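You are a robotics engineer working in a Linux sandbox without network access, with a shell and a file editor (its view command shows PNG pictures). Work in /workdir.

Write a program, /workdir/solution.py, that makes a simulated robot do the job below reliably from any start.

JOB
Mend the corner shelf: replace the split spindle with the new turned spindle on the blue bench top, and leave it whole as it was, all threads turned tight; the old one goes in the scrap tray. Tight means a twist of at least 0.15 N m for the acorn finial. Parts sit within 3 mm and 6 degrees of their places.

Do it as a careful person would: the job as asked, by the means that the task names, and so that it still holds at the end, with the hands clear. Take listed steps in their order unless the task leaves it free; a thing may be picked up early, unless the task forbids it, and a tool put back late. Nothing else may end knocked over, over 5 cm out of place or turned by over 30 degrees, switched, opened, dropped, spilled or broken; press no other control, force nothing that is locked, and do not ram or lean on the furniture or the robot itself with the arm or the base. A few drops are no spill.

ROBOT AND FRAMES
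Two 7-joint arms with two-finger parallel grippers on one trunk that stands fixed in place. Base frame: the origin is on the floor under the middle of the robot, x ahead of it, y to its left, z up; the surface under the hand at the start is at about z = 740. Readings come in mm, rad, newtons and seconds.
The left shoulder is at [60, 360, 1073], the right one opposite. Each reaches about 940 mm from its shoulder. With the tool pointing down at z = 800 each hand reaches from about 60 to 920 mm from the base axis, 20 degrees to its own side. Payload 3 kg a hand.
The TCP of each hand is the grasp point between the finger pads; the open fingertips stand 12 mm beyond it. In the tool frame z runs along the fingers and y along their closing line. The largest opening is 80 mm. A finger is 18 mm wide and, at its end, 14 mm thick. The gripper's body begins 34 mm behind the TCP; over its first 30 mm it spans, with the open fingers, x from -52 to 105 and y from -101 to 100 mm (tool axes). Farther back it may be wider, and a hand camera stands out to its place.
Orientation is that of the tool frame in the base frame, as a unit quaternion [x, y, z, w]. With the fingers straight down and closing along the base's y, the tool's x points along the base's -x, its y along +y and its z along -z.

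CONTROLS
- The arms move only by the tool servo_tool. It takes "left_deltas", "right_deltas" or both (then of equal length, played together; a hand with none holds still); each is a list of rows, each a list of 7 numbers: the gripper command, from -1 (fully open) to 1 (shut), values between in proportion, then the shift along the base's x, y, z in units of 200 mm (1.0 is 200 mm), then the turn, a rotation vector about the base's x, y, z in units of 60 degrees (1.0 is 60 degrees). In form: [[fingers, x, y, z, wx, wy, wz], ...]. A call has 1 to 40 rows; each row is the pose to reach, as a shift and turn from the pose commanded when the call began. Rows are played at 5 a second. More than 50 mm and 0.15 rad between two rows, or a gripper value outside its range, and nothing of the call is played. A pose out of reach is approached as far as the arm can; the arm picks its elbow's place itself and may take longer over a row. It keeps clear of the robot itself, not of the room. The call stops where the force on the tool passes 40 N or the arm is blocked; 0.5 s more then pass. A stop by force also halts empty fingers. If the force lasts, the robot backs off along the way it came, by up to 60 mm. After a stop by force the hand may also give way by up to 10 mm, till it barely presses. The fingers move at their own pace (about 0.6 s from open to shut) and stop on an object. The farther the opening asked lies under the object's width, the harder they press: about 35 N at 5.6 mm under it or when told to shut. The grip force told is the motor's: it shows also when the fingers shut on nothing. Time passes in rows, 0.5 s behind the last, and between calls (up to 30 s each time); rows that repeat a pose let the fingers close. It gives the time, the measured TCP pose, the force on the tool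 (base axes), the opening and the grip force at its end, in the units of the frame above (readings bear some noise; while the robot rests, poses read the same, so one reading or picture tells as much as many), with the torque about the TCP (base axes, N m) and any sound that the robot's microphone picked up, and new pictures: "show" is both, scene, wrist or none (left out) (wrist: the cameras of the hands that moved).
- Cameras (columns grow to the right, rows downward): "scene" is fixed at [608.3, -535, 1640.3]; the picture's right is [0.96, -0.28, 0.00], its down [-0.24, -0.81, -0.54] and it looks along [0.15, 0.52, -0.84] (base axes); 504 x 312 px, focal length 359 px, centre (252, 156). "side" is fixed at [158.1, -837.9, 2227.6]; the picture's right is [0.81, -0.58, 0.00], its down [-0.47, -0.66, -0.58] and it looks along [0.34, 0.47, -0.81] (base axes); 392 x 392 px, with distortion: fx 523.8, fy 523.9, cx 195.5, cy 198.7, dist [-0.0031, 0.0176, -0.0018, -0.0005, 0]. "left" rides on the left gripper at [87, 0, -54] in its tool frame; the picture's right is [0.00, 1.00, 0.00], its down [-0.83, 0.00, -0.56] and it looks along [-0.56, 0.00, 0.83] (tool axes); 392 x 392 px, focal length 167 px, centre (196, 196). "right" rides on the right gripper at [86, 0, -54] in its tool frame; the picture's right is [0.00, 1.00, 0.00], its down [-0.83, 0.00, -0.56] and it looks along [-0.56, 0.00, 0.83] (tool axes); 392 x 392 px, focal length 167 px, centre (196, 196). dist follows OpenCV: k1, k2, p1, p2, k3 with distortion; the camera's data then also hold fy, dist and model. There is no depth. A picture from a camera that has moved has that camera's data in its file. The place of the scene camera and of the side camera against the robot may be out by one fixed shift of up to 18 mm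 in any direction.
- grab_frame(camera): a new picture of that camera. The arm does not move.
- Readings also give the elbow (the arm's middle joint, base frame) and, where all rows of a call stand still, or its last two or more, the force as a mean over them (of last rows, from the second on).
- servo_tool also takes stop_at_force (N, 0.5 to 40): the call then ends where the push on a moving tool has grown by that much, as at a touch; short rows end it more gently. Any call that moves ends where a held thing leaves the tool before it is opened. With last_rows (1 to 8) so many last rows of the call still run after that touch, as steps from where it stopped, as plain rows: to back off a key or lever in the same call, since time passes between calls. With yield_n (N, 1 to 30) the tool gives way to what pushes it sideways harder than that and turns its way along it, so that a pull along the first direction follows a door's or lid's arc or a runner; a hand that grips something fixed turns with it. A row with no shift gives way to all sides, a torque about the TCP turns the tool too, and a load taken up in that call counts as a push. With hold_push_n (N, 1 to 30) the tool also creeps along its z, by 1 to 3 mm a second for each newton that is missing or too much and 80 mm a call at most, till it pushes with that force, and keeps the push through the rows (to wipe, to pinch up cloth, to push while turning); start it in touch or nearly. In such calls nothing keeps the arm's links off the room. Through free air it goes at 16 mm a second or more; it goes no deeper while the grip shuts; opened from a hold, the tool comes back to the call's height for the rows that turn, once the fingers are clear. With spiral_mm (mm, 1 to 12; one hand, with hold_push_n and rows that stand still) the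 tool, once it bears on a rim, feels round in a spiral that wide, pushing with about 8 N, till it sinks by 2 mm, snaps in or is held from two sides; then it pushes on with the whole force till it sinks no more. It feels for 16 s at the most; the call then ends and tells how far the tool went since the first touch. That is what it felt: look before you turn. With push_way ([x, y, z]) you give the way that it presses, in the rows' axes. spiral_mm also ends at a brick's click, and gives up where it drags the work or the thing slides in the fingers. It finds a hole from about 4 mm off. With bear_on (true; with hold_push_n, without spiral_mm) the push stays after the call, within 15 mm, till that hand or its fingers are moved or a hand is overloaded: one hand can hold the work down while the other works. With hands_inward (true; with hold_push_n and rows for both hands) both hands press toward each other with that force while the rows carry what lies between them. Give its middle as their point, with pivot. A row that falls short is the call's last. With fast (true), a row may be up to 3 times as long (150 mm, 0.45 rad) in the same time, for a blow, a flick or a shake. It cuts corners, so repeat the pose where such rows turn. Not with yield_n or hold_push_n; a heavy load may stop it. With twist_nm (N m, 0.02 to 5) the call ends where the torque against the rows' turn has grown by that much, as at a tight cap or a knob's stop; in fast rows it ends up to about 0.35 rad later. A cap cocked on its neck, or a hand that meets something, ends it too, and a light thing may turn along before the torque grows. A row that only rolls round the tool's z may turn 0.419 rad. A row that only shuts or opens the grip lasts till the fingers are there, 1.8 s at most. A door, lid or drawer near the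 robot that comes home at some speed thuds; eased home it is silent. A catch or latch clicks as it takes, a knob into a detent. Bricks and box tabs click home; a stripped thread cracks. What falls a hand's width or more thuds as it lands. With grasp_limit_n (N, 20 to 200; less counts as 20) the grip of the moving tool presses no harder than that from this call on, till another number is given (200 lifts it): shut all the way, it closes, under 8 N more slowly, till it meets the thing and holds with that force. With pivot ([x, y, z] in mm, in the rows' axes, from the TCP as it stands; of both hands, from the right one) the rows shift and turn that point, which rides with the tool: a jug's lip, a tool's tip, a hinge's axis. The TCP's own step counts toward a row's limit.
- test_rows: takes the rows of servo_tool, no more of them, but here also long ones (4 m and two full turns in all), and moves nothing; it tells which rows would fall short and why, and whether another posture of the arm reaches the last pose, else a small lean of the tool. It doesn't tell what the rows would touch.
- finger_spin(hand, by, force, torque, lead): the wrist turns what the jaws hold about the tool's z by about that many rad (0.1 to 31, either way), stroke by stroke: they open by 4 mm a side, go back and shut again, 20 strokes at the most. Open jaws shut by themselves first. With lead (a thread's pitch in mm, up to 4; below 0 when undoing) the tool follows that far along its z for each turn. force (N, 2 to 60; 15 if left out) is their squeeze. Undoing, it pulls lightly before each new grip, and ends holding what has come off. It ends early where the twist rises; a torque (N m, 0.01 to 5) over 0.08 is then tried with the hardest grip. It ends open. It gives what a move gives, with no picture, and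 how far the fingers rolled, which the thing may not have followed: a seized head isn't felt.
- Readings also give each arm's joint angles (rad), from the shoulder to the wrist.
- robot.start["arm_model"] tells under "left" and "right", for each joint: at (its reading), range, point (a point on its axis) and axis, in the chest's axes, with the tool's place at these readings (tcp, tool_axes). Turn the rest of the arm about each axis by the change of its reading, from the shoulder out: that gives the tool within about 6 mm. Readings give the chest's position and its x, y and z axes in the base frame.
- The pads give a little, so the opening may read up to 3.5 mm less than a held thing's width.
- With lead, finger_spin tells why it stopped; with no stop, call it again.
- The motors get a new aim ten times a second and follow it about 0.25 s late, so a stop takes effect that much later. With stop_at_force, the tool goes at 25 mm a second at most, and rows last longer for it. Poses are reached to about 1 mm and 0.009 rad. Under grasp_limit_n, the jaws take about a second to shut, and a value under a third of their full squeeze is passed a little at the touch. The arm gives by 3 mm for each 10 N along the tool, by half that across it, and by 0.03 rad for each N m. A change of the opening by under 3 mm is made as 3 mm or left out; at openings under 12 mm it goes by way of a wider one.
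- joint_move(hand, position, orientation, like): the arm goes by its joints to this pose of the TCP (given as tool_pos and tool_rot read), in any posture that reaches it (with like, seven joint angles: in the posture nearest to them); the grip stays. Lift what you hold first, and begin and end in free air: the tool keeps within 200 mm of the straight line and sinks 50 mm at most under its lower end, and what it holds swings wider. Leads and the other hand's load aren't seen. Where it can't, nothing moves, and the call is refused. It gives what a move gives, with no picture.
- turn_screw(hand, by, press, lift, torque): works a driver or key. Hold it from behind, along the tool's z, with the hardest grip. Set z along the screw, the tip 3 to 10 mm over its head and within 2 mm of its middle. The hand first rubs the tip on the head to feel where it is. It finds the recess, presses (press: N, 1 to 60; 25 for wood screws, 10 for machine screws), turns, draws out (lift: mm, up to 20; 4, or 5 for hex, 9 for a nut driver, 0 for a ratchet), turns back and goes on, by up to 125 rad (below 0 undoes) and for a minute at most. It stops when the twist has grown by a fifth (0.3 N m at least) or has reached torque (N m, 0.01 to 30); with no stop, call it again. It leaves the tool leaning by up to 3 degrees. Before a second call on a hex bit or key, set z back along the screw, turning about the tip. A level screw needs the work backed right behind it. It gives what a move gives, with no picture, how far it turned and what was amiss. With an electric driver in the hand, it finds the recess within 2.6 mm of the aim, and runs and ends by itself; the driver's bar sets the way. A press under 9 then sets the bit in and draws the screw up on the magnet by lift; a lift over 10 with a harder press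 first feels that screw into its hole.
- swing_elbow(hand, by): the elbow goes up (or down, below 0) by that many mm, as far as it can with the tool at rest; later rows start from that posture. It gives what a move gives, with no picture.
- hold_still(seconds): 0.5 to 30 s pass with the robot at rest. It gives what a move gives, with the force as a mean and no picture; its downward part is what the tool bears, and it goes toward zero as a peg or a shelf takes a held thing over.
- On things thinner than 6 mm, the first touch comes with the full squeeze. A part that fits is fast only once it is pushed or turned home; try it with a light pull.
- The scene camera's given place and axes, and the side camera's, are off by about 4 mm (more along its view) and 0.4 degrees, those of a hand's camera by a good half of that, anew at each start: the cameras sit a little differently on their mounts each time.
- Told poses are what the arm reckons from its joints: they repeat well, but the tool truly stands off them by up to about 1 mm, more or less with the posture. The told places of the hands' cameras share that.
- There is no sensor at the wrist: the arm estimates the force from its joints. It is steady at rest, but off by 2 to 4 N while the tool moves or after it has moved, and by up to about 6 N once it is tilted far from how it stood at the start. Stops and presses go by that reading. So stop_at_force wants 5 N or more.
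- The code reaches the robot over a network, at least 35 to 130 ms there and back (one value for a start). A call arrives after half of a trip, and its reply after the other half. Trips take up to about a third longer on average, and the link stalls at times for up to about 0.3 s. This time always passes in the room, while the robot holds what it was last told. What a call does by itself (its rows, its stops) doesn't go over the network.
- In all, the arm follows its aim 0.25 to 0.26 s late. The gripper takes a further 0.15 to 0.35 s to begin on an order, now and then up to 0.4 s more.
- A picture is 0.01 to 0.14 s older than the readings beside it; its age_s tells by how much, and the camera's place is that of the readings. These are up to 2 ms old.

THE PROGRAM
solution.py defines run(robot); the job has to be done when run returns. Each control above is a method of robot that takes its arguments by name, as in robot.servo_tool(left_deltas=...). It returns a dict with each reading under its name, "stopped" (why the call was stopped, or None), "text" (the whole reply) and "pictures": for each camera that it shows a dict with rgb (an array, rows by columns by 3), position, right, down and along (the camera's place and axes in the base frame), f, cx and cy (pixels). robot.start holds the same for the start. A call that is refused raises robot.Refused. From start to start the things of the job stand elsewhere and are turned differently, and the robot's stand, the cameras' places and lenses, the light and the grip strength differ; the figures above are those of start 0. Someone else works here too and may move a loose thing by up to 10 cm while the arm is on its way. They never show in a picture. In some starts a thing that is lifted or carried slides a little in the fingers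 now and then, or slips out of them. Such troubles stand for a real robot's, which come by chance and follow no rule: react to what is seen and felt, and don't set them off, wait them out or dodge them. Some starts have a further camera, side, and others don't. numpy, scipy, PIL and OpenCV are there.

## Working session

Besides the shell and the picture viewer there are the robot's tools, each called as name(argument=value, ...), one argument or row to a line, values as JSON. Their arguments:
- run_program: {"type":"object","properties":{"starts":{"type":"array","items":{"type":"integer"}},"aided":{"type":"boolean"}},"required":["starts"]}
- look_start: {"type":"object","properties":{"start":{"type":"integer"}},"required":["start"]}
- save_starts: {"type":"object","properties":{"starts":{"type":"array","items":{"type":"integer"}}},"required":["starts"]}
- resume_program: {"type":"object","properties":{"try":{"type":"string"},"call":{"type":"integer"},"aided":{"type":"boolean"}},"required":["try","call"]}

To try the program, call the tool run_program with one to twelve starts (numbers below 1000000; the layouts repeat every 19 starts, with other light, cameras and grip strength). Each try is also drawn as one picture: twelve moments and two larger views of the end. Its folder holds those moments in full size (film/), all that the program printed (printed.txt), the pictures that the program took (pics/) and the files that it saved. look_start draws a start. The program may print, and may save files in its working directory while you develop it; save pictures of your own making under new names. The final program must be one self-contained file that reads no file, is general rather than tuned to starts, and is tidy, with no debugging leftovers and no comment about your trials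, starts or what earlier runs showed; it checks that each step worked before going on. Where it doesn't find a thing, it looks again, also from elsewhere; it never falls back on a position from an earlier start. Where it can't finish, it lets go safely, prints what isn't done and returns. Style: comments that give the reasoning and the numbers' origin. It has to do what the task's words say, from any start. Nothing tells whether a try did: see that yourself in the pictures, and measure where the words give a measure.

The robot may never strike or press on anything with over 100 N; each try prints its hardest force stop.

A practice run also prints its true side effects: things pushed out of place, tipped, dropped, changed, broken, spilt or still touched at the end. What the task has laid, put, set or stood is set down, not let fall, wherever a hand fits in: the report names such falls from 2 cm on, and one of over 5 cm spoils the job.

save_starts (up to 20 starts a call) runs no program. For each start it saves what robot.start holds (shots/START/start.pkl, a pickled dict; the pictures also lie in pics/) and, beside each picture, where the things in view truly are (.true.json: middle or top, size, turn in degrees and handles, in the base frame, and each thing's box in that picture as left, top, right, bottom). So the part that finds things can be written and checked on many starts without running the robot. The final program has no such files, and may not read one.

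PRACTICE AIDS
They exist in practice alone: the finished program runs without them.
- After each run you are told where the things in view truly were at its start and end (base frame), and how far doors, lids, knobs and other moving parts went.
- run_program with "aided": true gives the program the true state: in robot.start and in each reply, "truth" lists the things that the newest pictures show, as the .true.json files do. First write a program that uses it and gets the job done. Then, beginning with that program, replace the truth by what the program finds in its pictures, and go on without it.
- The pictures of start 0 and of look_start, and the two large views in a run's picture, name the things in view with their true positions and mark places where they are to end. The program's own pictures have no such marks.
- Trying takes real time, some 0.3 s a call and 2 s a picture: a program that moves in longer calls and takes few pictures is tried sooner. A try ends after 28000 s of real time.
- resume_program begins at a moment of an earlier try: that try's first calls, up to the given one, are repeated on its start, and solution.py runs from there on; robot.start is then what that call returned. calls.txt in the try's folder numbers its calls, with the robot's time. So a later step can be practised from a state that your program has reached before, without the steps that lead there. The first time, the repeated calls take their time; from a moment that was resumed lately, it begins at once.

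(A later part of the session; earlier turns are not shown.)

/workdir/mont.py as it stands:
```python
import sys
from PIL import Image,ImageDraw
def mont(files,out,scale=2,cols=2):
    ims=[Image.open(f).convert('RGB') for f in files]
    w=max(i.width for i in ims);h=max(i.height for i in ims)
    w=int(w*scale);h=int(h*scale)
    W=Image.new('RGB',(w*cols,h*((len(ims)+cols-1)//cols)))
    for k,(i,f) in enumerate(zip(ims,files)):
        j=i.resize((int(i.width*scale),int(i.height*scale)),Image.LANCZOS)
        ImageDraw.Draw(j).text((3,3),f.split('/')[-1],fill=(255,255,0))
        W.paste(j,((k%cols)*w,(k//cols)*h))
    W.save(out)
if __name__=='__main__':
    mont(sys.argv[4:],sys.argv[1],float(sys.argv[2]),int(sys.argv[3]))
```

```bash
cd /workdir; d=$(ls -d runs/* | tail -1); echo $d; grep -E "undo|tight|open|shut|acorn" $d/out.txt | sed 's/ p \[.*yaw/ yaw/' | cut -c1-110; grep -E "reach|stopped" $d/out.txt | cut -c1-330; tail -3 $d/out.txt | cut -c1-200;  python3 mont.py pics/m1.png 1.25 4 $(ls $d/pics/*left.png | tail -2) $(ls $d/pics/*right.png | sed -n '7,12p'); ls $d/pics/*.png | tr '\n' ' '
```

```text
runs/010_start1
61.9 undo yaw 60.7 F [-0.9, -1.7, 0.6] T [0.33, -0.41, -0.14] w 24.5 33.3  
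62.9 undo yaw 64.2 F [-1.4, 0.8, -1.6] T [-0.02, -0.46, -0.16] w 24.5 33.0  
64.0 undo yaw 67.7 F [-0.1, 1.4, -0.7] T [-0.12, -0.24, 0.02] w 24.5 33.1  
65.0 undo yaw 70.9 F [-0.8, -1.2, -0.7] T [0.09, -0.19, 0.04] w 24.5 33.3  
66.0 undo yaw 74.3 F [0.4, -0.4, -0.1] T [-0.02, -0.09, -0.07] w 24.5 33.1  
67.1 undo yaw 77.9 F [1.0, 0.4, -0.5] T [-0.08, -0.11, 0.01] w 24.5 33.1  
68.1 undo yaw 81.5 F [0.7, 1.2, -0.6] T [-0.07, -0.13, -0.1] w 24.5 33.2  
69.2 undo yaw 85.1 F [-0.2, -0.2, -0.6] T [-0.02, -0.19, -0.05] w 24.5 33.0  
      acorn [508.0, -225.0, 857.0] -176.0 0 [838.0, 876.0] [561.0, -96.0, 793.0] 111.0 0
74.0 tight yaw 97.5 F [-0.8, -0.4, -0.2] T [0.12, -0.26, -0.08] w 24.5 33.0  
75.0 tight yaw 93.0 F [-1.2, 0.8, -2.2] T [0.0, -0.28, 0.02] w 24.5 33.8  
76.1 tight yaw 88.1 F [-2.0, -1.2, -2.9] T [0.23, -0.33, -0.02] w 24.5 33.6  
77.1 tight yaw 83.7 F [-2.1, 1.5, -2.3] T [0.01, -0.05, -0.05] w 24.5 32.8  
78.1 tight yaw 79.0 F [-0.9, 0.2, -1.3] T [0.02, -0.14, -0.13] w 24.5 33.1  
79.2 tight yaw 74.6 F [-0.8, 1.3, -0.5] T [0.01, -0.12, -0.02] w 24.5 32.4  
80.4   open yaw 74.6 F [-0.4, 0.7, -0.4] T [0.06, -0.15, -0.05] w 35.6 0.1  
      acorn [507.0, -225.0, 857.0] 128.0 0 [838.0, 876.0] [560.0, -96.0, 793.0] 111.0 0
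81.7   shut yaw 74.6 F [-0.3, 0.7, -0.4] T [0.06, -0.15, -0.05] w 24.5 32.5  
82.8 tight yaw 69.6 F [-0.4, 1.5, 0.5] T [-0.05, -0.14, -0.16] w 24.5 33.2  
84.2   open yaw 69.6 F [-0.5, 1.4, 0.5] T [-0.1, -0.19, -0.14] w 35.6 0.0  
      acorn [507.0, -225.0, 857.0] 123.0 0 [838.0, 876.0] [560.0, -96.0, 793.0] 111.0 0
85.6   shut yaw 69.6 F [-1.4, 1.4, 1.0] T [-0.09, -0.21, -0.14] w 24.5 32.7  
86.6 tight yaw 65.6 F [-1.2, -0.7, -0.6] T [0.09, -0.33, -0.07] w 24.5 32.7  
88.1   open yaw 65.6 F [-1.3, -0.5, 0.0] T [0.17, -0.35, -0.13] w 35.6 0.0  
      acorn [507.0, -225.0, 857.0] 119.0 0 [838.0, 876.0] [560.0, -96.0, 793.0] 111.0 0
89.4   shut yaw 65.6 F [-0.7, -0.7, -0.1] T [0.26, -0.27, -0.12] w 24.5 33.0  
90.5 tight yaw 61.1 F [-0.4, -0.1, -0.5] T [0.04, -0.19, -0.12] w 24.5 32.9  
91.7   open yaw 60.7 F [-1.3, 0.2, 0.0] T [0.04, -0.22, -0.22] w 35.6 0.1  
      acorn [507.0, -225.0, 857.0] 114.0 0 [838.0, 876.0] [560.0, -96.0, 793.0] 111.0 0
93.1   shut yaw 60.7 F [-1.4, 0.5, 0.3] T [-0.01, -0.29, -0.21] w 24.5 32.5  
94.1 tight yaw 56.1 F [-0.4, 0.5, -0.8] T [0.1, -0.06, -0.17] w 24.5 32.6  
95.5   open yaw 56.1 F [-0.5, 0.6, -0.9] T [0.04, -0.08, -0.2] w 35.6 0.0  
      acorn [507.0, -225.0, 857.0] 109.0 0 [838.0, 876.0] [560.0, -96.0, 793.0] 111.0 0
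96.9   shut yaw 56.2 F [-0.5, 0.6, -0.7] T [0.01, -0.14, -0.18] w 24.5 32.9  
97.9 tight yaw 51.8 F [-3.3, 2.5, -0.4] T [-0.29, -0.31, 0.02] w 24.5 32.9  
99.2   open yaw 51.8 F [-2.3, 1.9, -1.1] T [-0.21, -0.32, -0.09] w 35.6 0.1  
      acorn [507.0, -225.0, 857.0] 105.0 0 [838.0, 876.0] [560.0, -96.0, 793.0] 111.0 0
100.7   shut yaw 51.8 F [-2.4, 1.9, -1.0] T [-0.22, -0.32, -0.08] w 24.5 32.9  
101.8 tight yaw 47.4 F [-5.0, 2.9, 0.0] T [-0.27, -0.44, -0.02] w 24.5 33.3  
103.2   open yaw 46.9 F [-2.1, 1.0, -0.9] T [-0.29, -0.38, -0.14] w 35.6 0.2  
      acorn [507.0, -225.0, 857.0] 100.0 0 [838.0, 876.0] [560.0, -96.0, 793.0] 111.0 0
104.6   shut yaw 46.9 F [-2.9, 1.6, -0.3] T [-0.39, -0.47, -0.08] w 24.5 32.9  
112.1 move p [655.9 -60.8 846.1] e [-0.1  0.2  0.1] [-1.1 -1.6 -1.1] yaw 110.9 F [-0.7, 0.2, -0.7] T [0.11, -0.22, -0.02] w 49.7 0.0  
114.2 move p [656.3 -61.  831.4] e [ 0.3  0.  -0.6] [-1.1 -1.6 -1.1] yaw 110.9 F [-0.8, 0.1, 0.0] T [0.03, -0.11, -0.14] w 49.7 0.1  
183.4266972541809
runs/010_start1/pics/000_left.png runs/010_start1/pics/000_right.png runs/010_start1/pics/000_scene.png runs/010_start1/pics/000_side.png runs/010_start1/pics/004_left.png runs/010_start1/pics/006_left.png runs/010_start1/pics/012_right.png runs/010_start1/pics/014_right.png runs/010_start1/pics/017_right.png runs/010_start1/pics/019_right.png runs/010_start1/pics/022_right.png runs/010_start1/pics/026_right.png runs/010_start1/pics/029_right.png runs/010_start1/pics/032_right.png runs/010_start1/pics/036_right.png runs/010_start1/pics/041_right.png runs/010_start1/pics/043_right.png runs/010_start1/pics/055_right.png runs/010_start1/pics/065_right.png runs/010_start1/pics/070_right.png runs/010_start1/pics/075_right.png runs/010_start1/pics/079_right.png runs/010_start1/pics/084_right.png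 runs/010_start1/pics/089_right.png runs/010_start1/pics/093_right.png runs/010_start1/pics/101_right.png 
```

View /workdir/pics/m1.png

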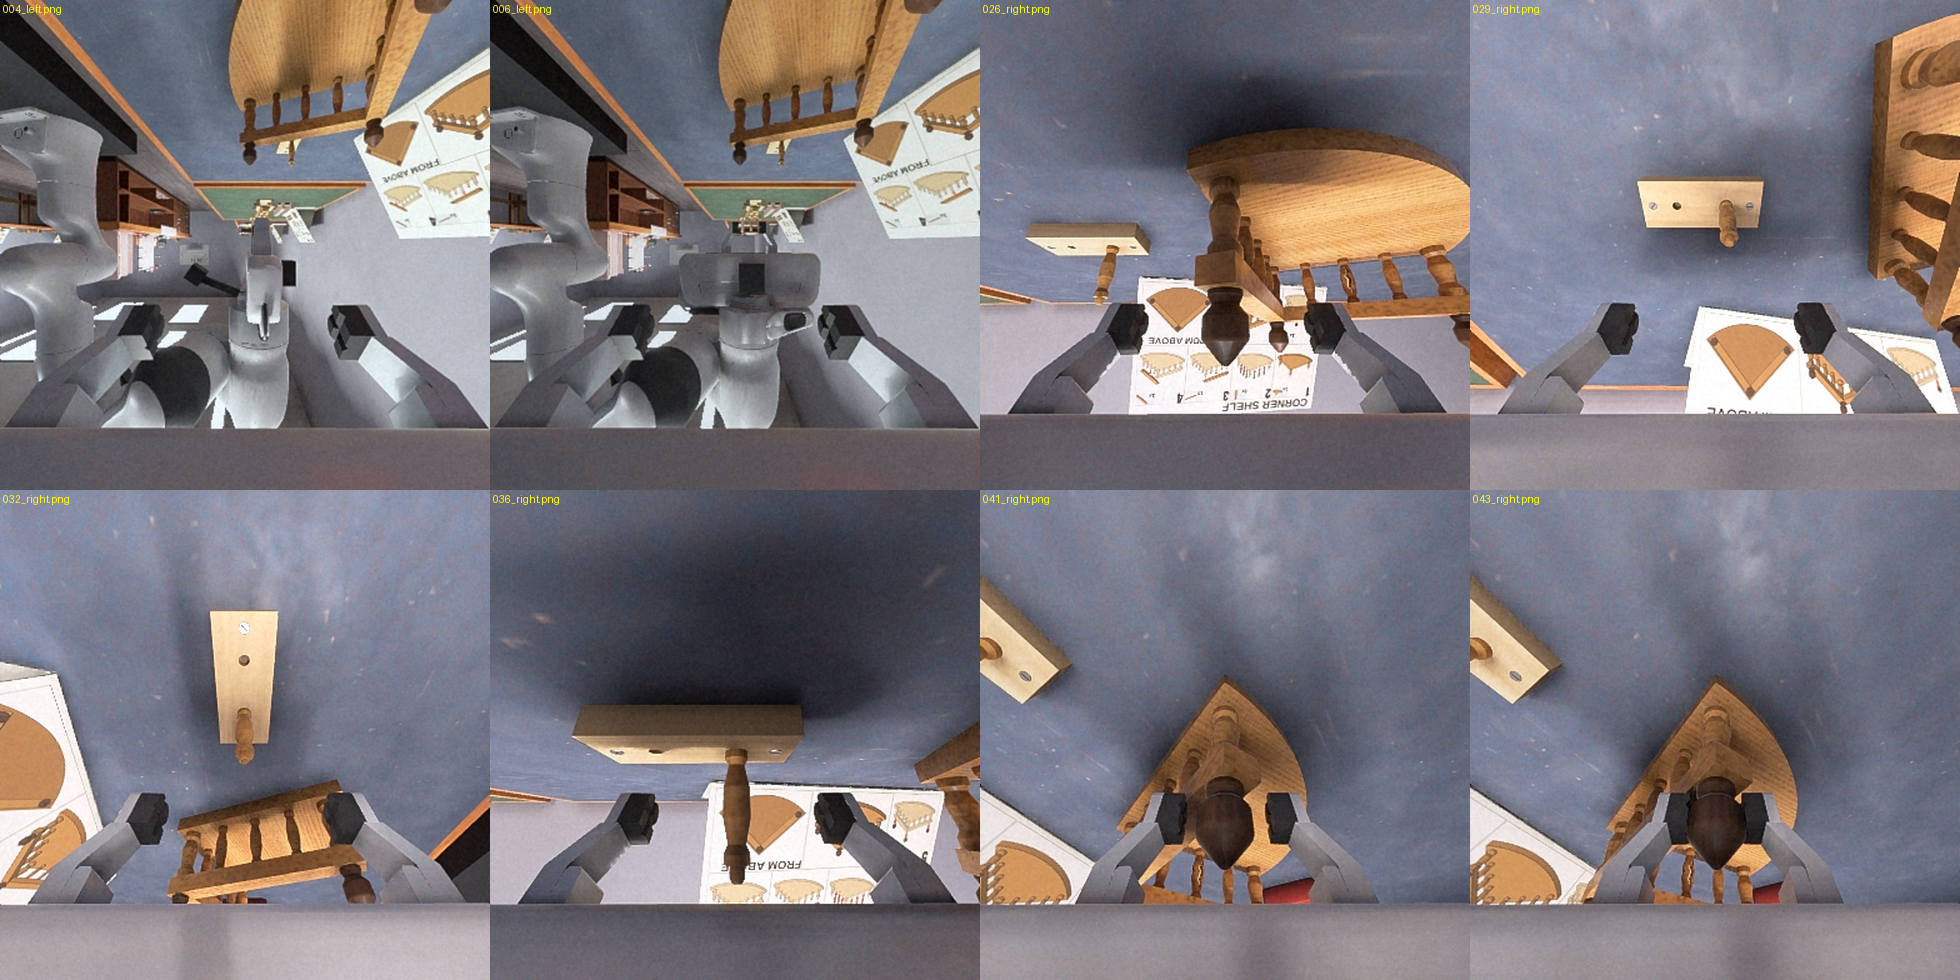

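```bash
cd /workdir && ls && cat dev.py && cat vt.py && cat dims.py && cat truth.py && cat mont.py
```

```text
__pycache__
dev.py
dims.py
mont.py
pics
runs
shots
slips.py
solution.py
start0
summ.py
truth.py
vt.py
import numpy as np, os, pickle, time
from scipy.spatial.transform import Rotation as Rot
np.set_printoptions(precision=2,suppress=True,linewidth=200)
DOWN=Rot.from_quat([0,1,0,0])
def rz(a): return Rot.from_euler('z',a)
def down(a): return rz(a)*DOWN
STD=('clock','left_','right_','chest','right joints','left joints')
def extra(r): return ' | '.join(l for l in r['text'].split('\n') if not l.startswith(STD))
class H:
    def __init__(s,robot,side):
        s.r=robot;s.side=side;s.last=robot.start
        if side+'_tool_pos' not in s.last: s.last=robot.hold_still(seconds=0.5)
        s.g=1 if s.last[side+'_gripper_force']>3 else max(-1,1-s.w/40)
        s.sync()
    def sync(s): s.cp=s.p; s.cR=s.R
    @property
    def p(s): return np.array(s.last[s.side+'_tool_pos'])
    @property
    def w(s): return s.last[s.side+'_grip_width']
    @property
    def R(s): return Rot.from_quat(s.last[s.side+'_tool_rot'])
    @property
    def yaw(s): return (s.R*DOWN.inv()).as_euler('zyx')[0]
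    def rep(s,tag):
        L=s.last
        print(f"{L['clock']:.1f} {tag} p",s.p,'e',s.p-s.cp,1000*(s.R*s.cR.inv()).as_rotvec().round(4),'yaw %.1f'%np.degrees(s.yaw),'F',L[s.side+'_ft_force'],'T',L[s.side+'_wrist_torque'],'w',s.w,L[s.side+'_gripper_force'],L['stopped'] or '',extra(L))
    def move(s,p=None,R=None,step=40,hold=0,w=None,rstep=0.14,tag='move',**kw):
        R=s.cR if R is None else R
        p=s.cp if p is None else np.array(p,float)
        if w is not None: s.g=float(np.clip(1-w/40,-1,1))
        d=p-s.cp; w=(R*s.cR.inv()).as_rotvec()
        n=int(max(1,np.ceil(np.linalg.norm(d)/step),np.ceil(np.linalg.norm(w)/rstep)))
        rows=[[s.g,*(d*(i+1)/n/200),*(w*(i+1)/n/np.radians(60))] for i in range(n)]
        rows=[[float(x) for x in r] for r in rows]; rows+=[rows[-1]]*hold
        s.last=s.r.servo_tool(**{s.side+'_deltas':rows},**kw)
        s.cp=p;s.cR=R
        s.rep(tag)
        if s.last['stopped'] or 'hold_push_n' in kw or 'yield_n' in kw: s.sync()
        return s.last
    def by(s,d,**k): return s.move(s.cp+np.array(d),**k)
    def call(s,name,**kw):
        s.last=getattr(s.r,name)(**kw); s.rep(name)
        if name!='hold_still': s.sync()
        return s.last
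    def shot(s,cam=None):
        r=s.r.grab_frame(camera=cam or s.side); return r
def things(r,name): return [t for t in r['truth'] if t['name'].startswith(name)]
def show(r,*names):
    for n in names:
        for t in things(r,n): print('      ',t['name'],t.get('centre'),t['yaw'],t.get('tilt'),t.get('foot_top_z'),{k:v for k,v in t.items() if k not in('name','centre','yaw','tilt','foot_top_z','size','box')} or '')
class Rec:
    "robot wrapper that logs every reply"
    def __init__(s,r):
        s._r=r; s.start=r.start; s.Refused=r.Refused; s._f=open('log.pkl','wb'); s._put('start',{},r.start)
    def _put(s,n,k,v):
        import cv2
        v=dict(v)
        if v.get('pictures'):
            v['pictures']={c:{**p,'rgb':cv2.imencode('.png',p['rgb'])[1]} for c,p in v['pictures'].items()}
        pickle.dump((n,k,v),s._f); s._f.flush()
    def __getattr__(s,n):
        def f(**k):
            v=getattr(s._r,n)(**k); s._put(n,k,v); return v
        return f
def readlog(d):
    import cv2
    out=[]
    with open(d+'/log.pkl','rb') as f:
        while True:
            try: n,k,v=pickle.load(f)
            except Exception: break
            for p in (v.get('pictures') or {}).values(): p['rgb']=cv2.imdecode(p['rgb'],1)
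            out.append((n,k,v))
    return out
def quiet():
    import sys
    sys.stdout=open('out.txt','w',buffering=1)
def near(r,p,name='acorn'):
    t=min(things(r,name),key=lambda t:np.linalg.norm(np.array(t['centre'])-p)); g=(things(r,'gall') or [{}])[0]
    print('     ',name,t['centre'],t['yaw'],t['tilt'],t['foot_top_z'],g.get('centre'),g.get('yaw'),g.get('tilt'))
def rows(h,seq,tag='rows',**kw):
    "seq: (width, dz, dyaw)"
    R=[[float(np.clip(1-w/40,-1,1)),0,0,float(z/200),0,0,float(a/np.radians(60))] for w,z,a in seq]
    h.last=h.r.servo_tool(**{h.side+'_deltas':R},**kw)
    h.cp=h.cp+[0,0,seq[-1][1]]; h.cR=rz(seq[-1][2])*h.cR; h.g=R[-1][0]
    h.rep(tag)
    if h.last['stopped']: h.sync()
import numpy as np, cv2, json
from PIL import Image
def load(path):
    c=json.load(open(path.replace('.png','.json')))
    c={k:(np.array(v) if isinstance(v,list) else v) for k,v in c.items()}
    c['rgb']=np.array(Image.open(path).convert('RGB')); return c
def proj(c,P):
    P=np.asarray(P,float)-c['position']
    z=P@c['along']
    return np.stack([c['cx']+c['f']*(P@c['right'])/z,c['cy']+c.get('fy',c['f'])*(P@c['down'])/z],-1)
def rect(c,o,u,v,ur,vr,s=10,grid=5,lab=10):
    "picture on plane o+a*u+b*v"
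    a=np.arange(ur[0],ur[1],1/s);b=np.arange(vr[1],vr[0],-1/s)
    A,B=np.meshgrid(a,b)
    p=proj(c,np.array(o)+A[...,None]*u+B[...,None]*v).astype(np.float32)-0.5
    im=cv2.remap(c['rgb'],p[...,0],p[...,1],cv2.INTER_CUBIC)
    im=(255*(im/255.)**0.7).astype(np.uint8)
    for x in range(int(np.ceil(ur[0]/grid))*grid,int(ur[1]),grid):
        for y in range(int(np.ceil(vr[0]/grid))*grid,int(vr[1]),grid):
            cv2.circle(im,(int((x-ur[0])*s),int((vr[1]-y)*s)),1,(0,255,0),-1)
        if x%lab==0: cv2.putText(im,str(x),(int((x-ur[0])*s)-5,12),0,0.4,(255,255,0))
    for y in range(int(np.ceil(vr[0]/lab))*lab,int(vr[1]),lab):
        cv2.putText(im,str(y),(0,int((vr[1]-y)*s)+4),0,0.4,(255,255,0))
    return im
def side(c,xy,ur,vr,**k):
    d=np.array([*xy,0])-c['position'];d[2]=0;d/=np.linalg.norm(d)
    return rect(c,[*xy,0],np.array([d[1],-d[0],0]),np.array([0,0,1.]),ur,vr,**k)
def save(ims,f):
    h=max(i.shape[0] for i in ims)
    Image.fromarray(np.hstack([np.pad(i,((0,h-i.shape[0]),(0,4),(0,0))) for i in ims])).save(f)
from dev import *
from truth import truth
import glob
def shelf_from(T):
    g=lambda n:[t for t in T if t['name'].startswith(n) and 'centre' in t]
    sh=g('gall')[0]; a=np.radians(sh['yaw']); R=np.array([[np.cos(a),-np.sin(a)],[np.sin(a),np.cos(a)]])
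    o=np.array(sh['centre'][:2])-R@[101.5,101.5]
    nom=np.array([[0,0],[197,0],[0,197],[49.25,0],[98.5,0],[147.75,0],[0,49.25],[0,98.5],[0,147.75]])
    P=[];Q=[]
    for t in g('acorn')+g('turned')+g('split'):
        l=R.T@(np.array(t['centre'][:2])-o); d=np.linalg.norm(nom-l,axis=1)
        if d.min()<5 and t['centre'][2] in(790,857): P.append(t['centre'][:2]);Q.append(nom[d.argmin()])
    P.append(sh['centre'][:2]);Q.append([101.25,101.25])
    P=np.array(P);Q=np.array(Q);p=P-P.mean(0);q=Q-Q.mean(0)
    if len(P)>3: a=np.arctan2((q[:,0]*p[:,1]-q[:,1]*p[:,0]).sum(),(p*q).sum())
    R=np.array([[np.cos(a),-np.sin(a)],[np.sin(a),np.cos(a)]])
    return P.mean(0)-R@Q.mean(0),a,R
if __name__=='__main__':
    Ts=[truth(s) for s in range(19)]+[readlog(d)[0][2]['truth'] for d in glob.glob('runs/009*')]
    acc={}
    for T in Ts:
        o,a,R=shelf_from(T)
        for t in T:
            if 'centre' in t and t['centre'][2] in (790,793,829,857):
                l=R.T@(np.array(t['centre'][:2])-o)
                acc.setdefault((t['name'],*np.round(l/49.25).astype(int).tolist()),[]).append(l)
    for k,v in sorted(acc.items()): print(k,np.mean(v,0),np.std(v,0),len(v))
import json,glob,sys
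def truth(s):
    out=[]
    for f in glob.glob(f'shots/{s}/pics/*.true.json'):
        for t in json.load(open(f))['things']:
            t=dict(t); t.pop('box',None)
            if t not in out: out.append(t)
    return out
if __name__=='__main__':
    import pickle
    for s in sys.argv[1:]:
        st=pickle.load(open(f'shots/{s}/start.pkl','rb'))
        print('==',s,st['left_tool_pos'],st['right_tool_pos'],st['chest position'],st['pictures']['scene']['position'],list(st['pictures']))
        for t in sorted(truth(s),key=lambda t:t['name']):
            print('   ',t['name'],t.get('centre',t.get('top')),t['size'],t['yaw'],t.get('tilt'),t.get('foot_top_z'))
import sys
from PIL import Image,ImageDraw
def mont(files,out,scale=2,cols=2):
    ims=[Image.open(f).convert('RGB') for f in files]
    w=max(i.width for i in ims);h=max(i.height for i in ims)
    w=int(w*scale);h=int(h*scale)
    W=Image.new('RGB',(w*cols,h*((len(ims)+cols-1)//cols)))
    for k,(i,f) in enumerate(zip(ims,files)):
        j=i.resize((int(i.width*scale),int(i.height*scale)),Image.LANCZOS)
        ImageDraw.Draw(j).text((3,3),f.split('/')[-1],fill=(255,255,0))
        W.paste(j,((k%cols)*w,(k//cols)*h))
    W.save(out)
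if __name__=='__main__':
    mont(sys.argv[4:],sys.argv[1],float(sys.argv[2]),int(sys.argv[3]))
```

```bash
cd /workdir && cat solution.py && ls runs && ls runs/010_start1 runs/010_start1/pics && ls runs/006_start0/pics
```

```text
import sys; sys.path.insert(0,'/workdir')
from dev import *
def ori(yaw,lean): return rz(yaw)*Rot.from_euler('y',-lean)*DOWN
def run(robot):
    quiet(); t0=time.time()
    robot=Rec(robot)
    l=H(robot,'left'); h=H(robot,'right')
    h.move([520,-150,1000],down(0))
    l.move([500,70,1060],ori(-np.pi/2,np.radians(56)),hold=2); l.shot()
    h.move(R=down(np.pi/2),w=30,hold=2); l.shot()
    l.move([400,450,1150],down(0))
    h.move([520,-150,1000],down(0),w=80)
    c=np.array([561,-96]); b=np.radians(111-135)
    for d,z in((-1.2,960),(0,930),(1.2,960),(2.8,960),(1.5,900)):
        u=np.array([np.cos(b+d),np.sin(b+d)])
        h.move([*(c+u*15),z],down(b+d),hold=2); r=h.shot()
    h.move([490,-225,920],down(0))
    h.move([490,-225,862],ori(0,np.radians(30)),hold=2); h.shot()
    h.move([490,-225,920],down(0))
    h.move([615,-370,900],down(0),hold=2); h.shot()
    h.move([615,-370,880],down(np.pi/2),hold=2); h.shot()
    h.move([615,-370,900],down(0))
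    h.move([595,-360,800],ori(0,np.radians(32)),hold=2,stop_at_force=8); h.shot()
    h.move([595,-360,920],down(0))
    # torque curve
    f=np.array([508,-225,858.])
    h.move(f+[0,0,50],down(1),w=40); h.move(f,hold=2); h.shot()
    h.move(w=0); h.shot()
    for i in range(8): h.move(R=rz(0.06)*h.cR,hold=1,tag='undo')
    h.move(R=rz(0.8)*h.cR,hold=1); near(h.shot(),f)
    h.move(R=rz(-0.5)*h.cR,hold=1)
    for i in range(12):
        h.move(R=rz(-0.08)*h.cR,hold=1,tag='tight')
        if i>=5:
            h.move(w=36,hold=1,tag='  open'); near(h.shot(),f); h.move(w=0,tag='  shut')
    h.move(w=50); h.by([0,0,50])
    # slide
    h.move([656,-61,900],down(np.radians(111))); h.move([656,-61,846],hold=1,stop_at_force=8); h.shot()
    h.move([656,-61,832],step=2,stop_at_force=5)
    print(time.time()-t0)
002_start1
003_start1
004_start1
005_start1
006_start0
006_start10
006_start13
006_start14
006_start15
006_start17
006_start2
006_start3
006_start4
006_start5
006_start6
006_start7
007_start1
008_start1
009_start19
009_start20
009_start21
009_start22
009_start25
009_start26
009_start27
009_start29
009_start33
009_start34
009_start36
009_start37
010_start1
runs/010_start1:
calls.txt
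film
film.png
log.pkl
out.txt
pics
printed.txt
solution.py

runs/010_start1/pics:
000_left.json
000_left.png
000_right.json
000_right.png
000_scene.json
000_scene.png
000_side.json
000_side.png
004_left.json
004_left.png
006_left.json
006_left.png
012_right.json
012_right.png
014_right.json
014_right.png
017_right.json
017_right.png
019_right.json
019_right.png
022_right.json
022_right.png
026_right.json
026_right.png
029_right.json
029_right.png
032_right.json
032_right.png
036_right.json
036_right.png
041_right.json
041_right.png
043_right.json
043_right.png
055_right.json
055_right.png
065_right.json
065_right.png
070_right.json
070_right.png
075_right.json
075_right.png
079_right.json
079_right.png
084_right.json
084_right.png
089_right.json
089_right.png
093_right.json
093_right.png
101_right.json
101_right.png
000_left.json
000_left.png
000_right.json
000_right.png
000_scene.json
000_scene.png
000_side.json
000_side.png
002_right.json
002_right.png
005_right.json
005_right.png
007_right.json
007_right.png
010_right.json
010_right.png
012_right.json
012_right.png
```

```bash
cd /workdir && python3 mont.py pics/m1.png 1.6 3 runs/010_start1/pics/000_scene.png runs/010_start1/pics/000_right.png runs/010_start1/pics/012_right.png runs/010_start1/pics/014_right.png runs/010_start1/pics/022_right.png runs/010_start1/pics/043_right.png; cat runs/010_start1/out.txt | cut -c1-220 | tail -60
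```

```text
37.3 move p [ 489.9 -224.3  861.8] e [-0.1  0.7 -0.2] [3.9 1.6 1. ] yaw 0.1 F [-1.2, -0.4, -1.1] T [0.0, -0.28, 0.04] w 79.9 0.0  
39.1 move p [ 489.9 -224.3  920. ] e [-0.1  0.7  0. ] [-4. -2.  2.] yaw 0.1 F [0.7, 0.9, -1.0] T [-0.12, -0.04, -0.04] w 79.9 0.0  
41.1 move p [ 614.7 -369.7  900.1] e [-0.3  0.3  0.1] [-6.  0.  2.] yaw 0.1 F [-1.4, 0.9, -0.7] T [-0.06, -0.32, -0.01] w 79.9 0.1  
44.7 move p [ 614.9 -369.5  880. ] e [-0.1  0.5  0. ] [1.4 4.2 2.8] yaw 90.2 F [-1.8, 1.2, -1.2] T [-0.08, -0.24, -0.1] w 79.9 0.0  
47.8 move p [ 614.6 -370.   899.3] e [-0.4  0.  -0.7] [-2. -6. -2.] yaw -0.1 F [-2.2, -1.2, -2.4] T [0.21, -0.22, -0.14] w 79.9 0.0  
52.9 move p [ 594.8 -360.   799.8] e [-0.2  0.  -0.2] [ 1.9 -0.8  0.6] yaw 0.0 F [0.4, 1.1, -2.4] T [0.05, -0.37, -0.12] w 79.9 0.0  
55.5 move p [ 594.6 -359.6  920. ] e [-0.4  0.4  0. ] [-2. -2. -4.] yaw -0.2 F [-0.3, 1.4, -0.9] T [0.01, -0.15, -0.22] w 79.9 0.0  
57.9 move p [ 508. -225.  908.] e [0. 0. 0.] [ 1.1 -6.2 -1.1] yaw 57.2 F [-0.6, 0.6, -1.5] T [-0.05, -0.21, -0.21] w 40.0 0.1  
59.4 move p [ 507.7 -224.4  857.7] e [-0.3  0.6 -0.3] [ 1.  -1.8 -2.9] yaw 57.1 F [0.4, -0.1, -1.1] T [0.1, -0.21, -0.19] w 40.0 0.0  
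60.7 move p [ 507.5 -224.5  857.7] e [-0.5  0.5 -0.3] [ 1.  -1.8 -2.9] yaw 57.1 F [-0.2, -0.5, -0.7] T [0.1, -0.22, -0.17] w 24.5 32.5  
61.9 undo p [ 507.5 -224.5  857.7] e [-0.5  0.5 -0.3] [ 1.  -1.7 -1.1] yaw 60.7 F [-0.9, -1.7, 0.6] T [0.33, -0.41, -0.14] w 24.5 33.3  
62.9 undo p [ 507.6 -224.6  857.7] e [-0.4  0.4 -0.3] [ 1.1 -1.7 -0. ] yaw 64.2 F [-1.4, 0.8, -1.6] T [-0.02, -0.46, -0.16] w 24.5 33.0  
64.0 undo p [ 507.6 -224.6  857.8] e [-0.4  0.4 -0.2] [ 1.1 -1.7  2.1] yaw 67.7 F [-0.1, 1.4, -0.7] T [-0.12, -0.24, 0.02] w 24.5 33.1  
65.0 undo p [ 507.6 -224.6  857.8] e [-0.4  0.4 -0.2] [-0.5 -2.8 -3. ] yaw 70.9 F [-0.8, -1.2, -0.7] T [0.09, -0.19, 0.04] w 24.5 33.3  
66.0 undo p [ 507.7 -224.6  857.8] e [-0.3  0.4 -0.2] [ 0.8 -4.4 -3. ] yaw 74.3 F [0.4, -0.4, -0.1] T [-0.02, -0.09, -0.07] w 24.5 33.1  
67.1 undo p [ 507.7 -224.6  857.8] e [-0.3  0.4 -0.2] [-0.3 -2.8 -0.2] yaw 77.9 F [1.0, 0.4, -0.5] T [-0.08, -0.11, 0.01] w 24.5 33.1  
68.1 undo p [ 507.7 -224.6  857.8] e [-0.3  0.4 -0.2] [-0.2 -2.8  2.2] yaw 81.5 F [0.7, 1.2, -0.6] T [-0.07, -0.13, -0.1] w 24.5 33.2  
69.2 undo p [ 507.8 -224.7  857.8] e [-0.2  0.3 -0.2] [-0.1 -2.8  4.5] yaw 85.1 F [-0.2, -0.2, -0.6] T [-0.02, -0.19, -0.05] w 24.5 33.0  
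71.2 move p [ 508.2 -224.5  857.9] e [ 0.2  0.5 -0.1] [-0.8 -1.8 -1.3] yaw 130.6 F [-2.3, 1.0, -0.8] T [-0.03, -0.46, -0.03] w 24.5 33.1  
      acorn [508.0, -225.0, 857.0] -176.0 0 [838.0, 876.0] [561.0, -96.0, 793.0] 111.0 0
73.0 move p [ 507.8 -224.8  857.8] e [-0.2  0.2 -0.2] [-0.  -0.   1.8] yaw 102.1 F [0.2, 0.2, -1.0] T [-0.08, -0.07, -0.15] w 24.5 33.1  
74.0 tight p [ 507.7 -224.8  857.8] e [-0.3  0.2 -0.2] [ 0.2 -2.8  2.4] yaw 97.5 F [-0.8, -0.4, -0.2] T [0.12, -0.26, -0.08] w 24.5 33.0  
75.0 tight p [ 507.7 -224.8  857.8] e [-0.3  0.2 -0.2] [ 0.1 -2.8  3.2] yaw 93.0 F [-1.2, 0.8, -2.2] T [0.0, -0.28, 0.02] w 24.5 33.8  
76.1 tight p [ 507.6 -224.8  857.8] e [-0.4  0.2 -0.2] [-0.1 -5.7 -3.1] yaw 88.1 F [-2.0, -1.2, -2.9] T [0.23, -0.33, -0.02] w 24.5 33.6  
77.1 tight p [ 507.6 -224.8  857.8] e [-0.4  0.2 -0.2] [-0.2 -2.8  0.4] yaw 83.7 F [-2.1, 1.5, -2.3] T [0.01, -0.05, -0.05] w 24.5 32.8  
78.1 tight p [ 507.5 -224.8  857.8] e [-0.5  0.2 -0.2] [ 1.  -4.4 -1.8] yaw 79.0 F [-0.9, 0.2, -1.3] T [0.02, -0.14, -0.13] w 24.5 33.1  
79.2 tight p [ 507.3 -224.7  857.7] e [-0.7  0.3 -0.3] [ 0.8 -4.4  1.4] yaw 74.6 F [-0.8, 1.3, -0.5] T [0.01, -0.12, -0.02] w 24.5 32.4  
80.4   open p [ 507.4 -224.7  857.8] e [-0.6  0.3 -0.2] [ 0.8 -4.4  1.4] yaw 74.6 F [-0.4, 0.7, -0.4] T [0.06, -0.15, -0.05] w 35.6 0.1  
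      acorn [507.0, -225.0, 857.0] 128.0 0 [838.0, 876.0] [560.0, -96.0, 793.0] 111.0 0
81.7   shut p [ 507.3 -224.7  857.8] e [-0.7  0.3 -0.2] [ 0.8 -4.4  1.4] yaw 74.6 F [-0.3, 0.7, -0.4] T [0.06, -0.15, -0.05] w 24.5 32.5  
82.8 tight p [ 507.3 -224.7  857.7] e [-0.7  0.3 -0.3] [-1.  -5.6 -4.6] yaw 69.6 F [-0.4, 1.5, 0.5] T [-0.05, -0.14, -0.16] w 24.5 33.2  
84.2   open p [ 507.3 -224.7  857.8] e [-0.7  0.3 -0.2] [ 0.7 -4.4 -4.6] yaw 69.6 F [-0.5, 1.4, 0.5] T [-0.1, -0.19, -0.14] w 35.6 0.0  
      acorn [507.0, -225.0, 857.0] 123.0 0 [838.0, 876.0] [560.0, -96.0, 793.0] 111.0 0
85.6   shut p [ 507.3 -224.7  857.7] e [-0.7  0.3 -0.3] [ 0.7 -4.4 -4.6] yaw 69.6 F [-1.4, 1.4, 1.0] T [-0.09, -0.21, -0.14] w 24.5 32.7  
86.6 tight p [ 507.2 -224.7  857.7] e [-0.8  0.3 -0.3] [ 0.5 -4.4  5. ] yaw 65.6 F [-1.2, -0.7, -0.6] T [0.09, -0.33, -0.07] w 24.5 32.7  
88.1   open p [ 507.6 -224.1  857.9] e [-0.4  0.9 -0.1] [ 0.5 -4.4  5. ] yaw 65.6 F [-1.3, -0.5, 0.0] T [0.17, -0.35, -0.13] w 35.6 0.0  
      acorn [507.0, -225.0, 857.0] 119.0 0 [838.0, 876.0] [560.0, -96.0, 793.0] 111.0 0
89.4   shut p [ 507.6 -224.1  857.9] e [-0.4  0.9 -0.1] [ 0.5 -4.4  5. ] yaw 65.6 F [-0.7, -0.7, -0.1] T [0.26, -0.27, -0.12] w 24.5 33.0  
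90.5 tight p [ 507.6 -224.1  857.9] e [-0.4  0.9 -0.1] [ 0.3 -4.5  6.1] yaw 61.1 F [-0.4, -0.1, -0.5] T [0.04, -0.19, -0.12] w 24.5 32.9  
91.7   open p [ 507.6 -224.1  857.9] e [-0.4  0.9 -0.1] [ 0.3 -4.5 -1.1] yaw 60.7 F [-1.3, 0.2, 0.0] T [0.04, -0.22, -0.22] w 35.6 0.1  
      acorn [507.0, -225.0, 857.0] 114.0 0 [838.0, 876.0] [560.0, -96.0, 793.0] 111.0 0
93.1   shut p [ 507.6 -224.1  857.9] e [-0.4  0.9 -0.1] [ 0.3 -4.5 -1.1] yaw 60.7 F [-1.4, 0.5, 0.3] T [-0.01, -0.29, -0.21] w 24.5 32.5  
94.1 tight p [ 507.6 -224.1  857.9] e [-0.4  0.9 -0.1] [ 0.1 -4.5 -1.7] yaw 56.1 F [-0.4, 0.5, -0.8] T [0.1, -0.06, -0.17] w 24.5 32.6  
95.5   open p [ 507.6 -224.1  857.9] e [-0.4  0.9 -0.1] [ 0.9 -1.8 -1.7] yaw 56.1 F [-0.5, 0.6, -0.9] T [0.04, -0.08, -0.2] w 35.6 0.0  
      acorn [507.0, -225.0, 857.0] 109.0 0 [838.0, 876.0] [560.0, -96.0, 793.0] 111.0 0
96.9   shut p [ 507.6 -224.1  857.9] e [-0.4  0.9 -0.1] [ 0.9 -1.8  1. ] yaw 56.2 F [-0.5, 0.6, -0.7] T [0.01, -0.14, -0.18] w 24.5 32.9  
97.9 tight p [ 507.5 -224.1  857.9] e [-0.5  0.9 -0.1] [-0.9 -2.7  4.1] yaw 51.8 F [-3.3, 2.5, -0.4] T [-0.29, -0.31, 0.02] w 24.5 32.9  
99.2   open p [ 507.5 -224.   857.9] e [-0.5  1.  -0.1] [-0.9 -2.7  4.1] yaw 51.8 F [-2.3, 1.9, -1.1] T [-0.21, -0.32, -0.09] w 35.6 0.1  
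      acorn [507.0, -225.0, 857.0] 105.0 0 [838.0, 876.0] [560.0, -96.0, 793.0] 111.0 0
100.7   shut p [ 507.5 -224.1  857.9] e [-0.5  0.9 -0.1] [-0.9 -2.7  4.1] yaw 51.8 F [-2.4, 1.9, -1.0] T [-0.22, -0.32, -0.08] w 24.5 32.9  
101.8 tight p [ 507.4 -224.   857.9] e [-0.6  1.  -0.1] [ 0.8 -1.8  7.1] yaw 47.4 F [-5.0, 2.9, 0.0] T [-0.27, -0.44, -0.02] w 24.5 33.3  
103.2   open p [ 508.2 -224.7  857.8] e [ 0.2  0.3 -0.2] [ 0.8 -1.8 -1. ] yaw 46.9 F [-2.1, 1.0, -0.9] T [-0.29, -0.38, -0.14] w 35.6 0.2  
      acorn [507.0, -225.0, 857.0] 100.0 0 [838.0, 876.0] [560.0, -96.0, 793.0] 111.0 0
104.6   shut p [ 508.2 -224.8  857.8] e [ 0.2  0.2 -0.2] [ 0.8 -1.8 -1. ] yaw 46.9 F [-2.9, 1.6, -0.3] T [-0.39, -0.47, -0.08] w 24.5 32.9  
105.8 move p [ 508.1 -224.7  857.8] e [ 0.1  0.3 -0.2] [ 0.8 -1.8 -1. ] yaw 46.9 F [-1.9, 1.3, -0.8] T [-0.29, -0.35, -0.14] w 49.7 0.0  
106.8 move p [ 507.4 -224.   908. ] e [-0.6  1.   0. ] [ 1.6 -3.7  0.8] yaw 47.0 F [-0.6, 1.0, -1.1] T [0.04, -0.14, -0.2] w 49.7 0.1  
109.1 move p [656.1 -61.1 899.7] e [ 0.1 -0.1 -0.3] [-1.6  1.1  1.7] yaw 111.1 F [-1.8, -0.7, -1.7] T [-0.03, -0.32, -0.21] w 49.7 0.0  
112.1 move p [655.9 -60.8 846.1] e [-0.1  0.2  0.1] [-1.1 -1.6 -1.1] yaw 110.9 F [-0.7, 0.2, -0.7] T [0.11, -0.22, -0.02] w 49.7 0.0  
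114.2 move p [656.3 -61.  831.4] e [ 0.3  0.  -0.6] [-1.1 -1.6 -1.1] yaw 110.9 F [-0.8, 0.1, 0.0] T [0.03, -0.11, -0.14] w 49.7 0.1  
183.4266972541809
```

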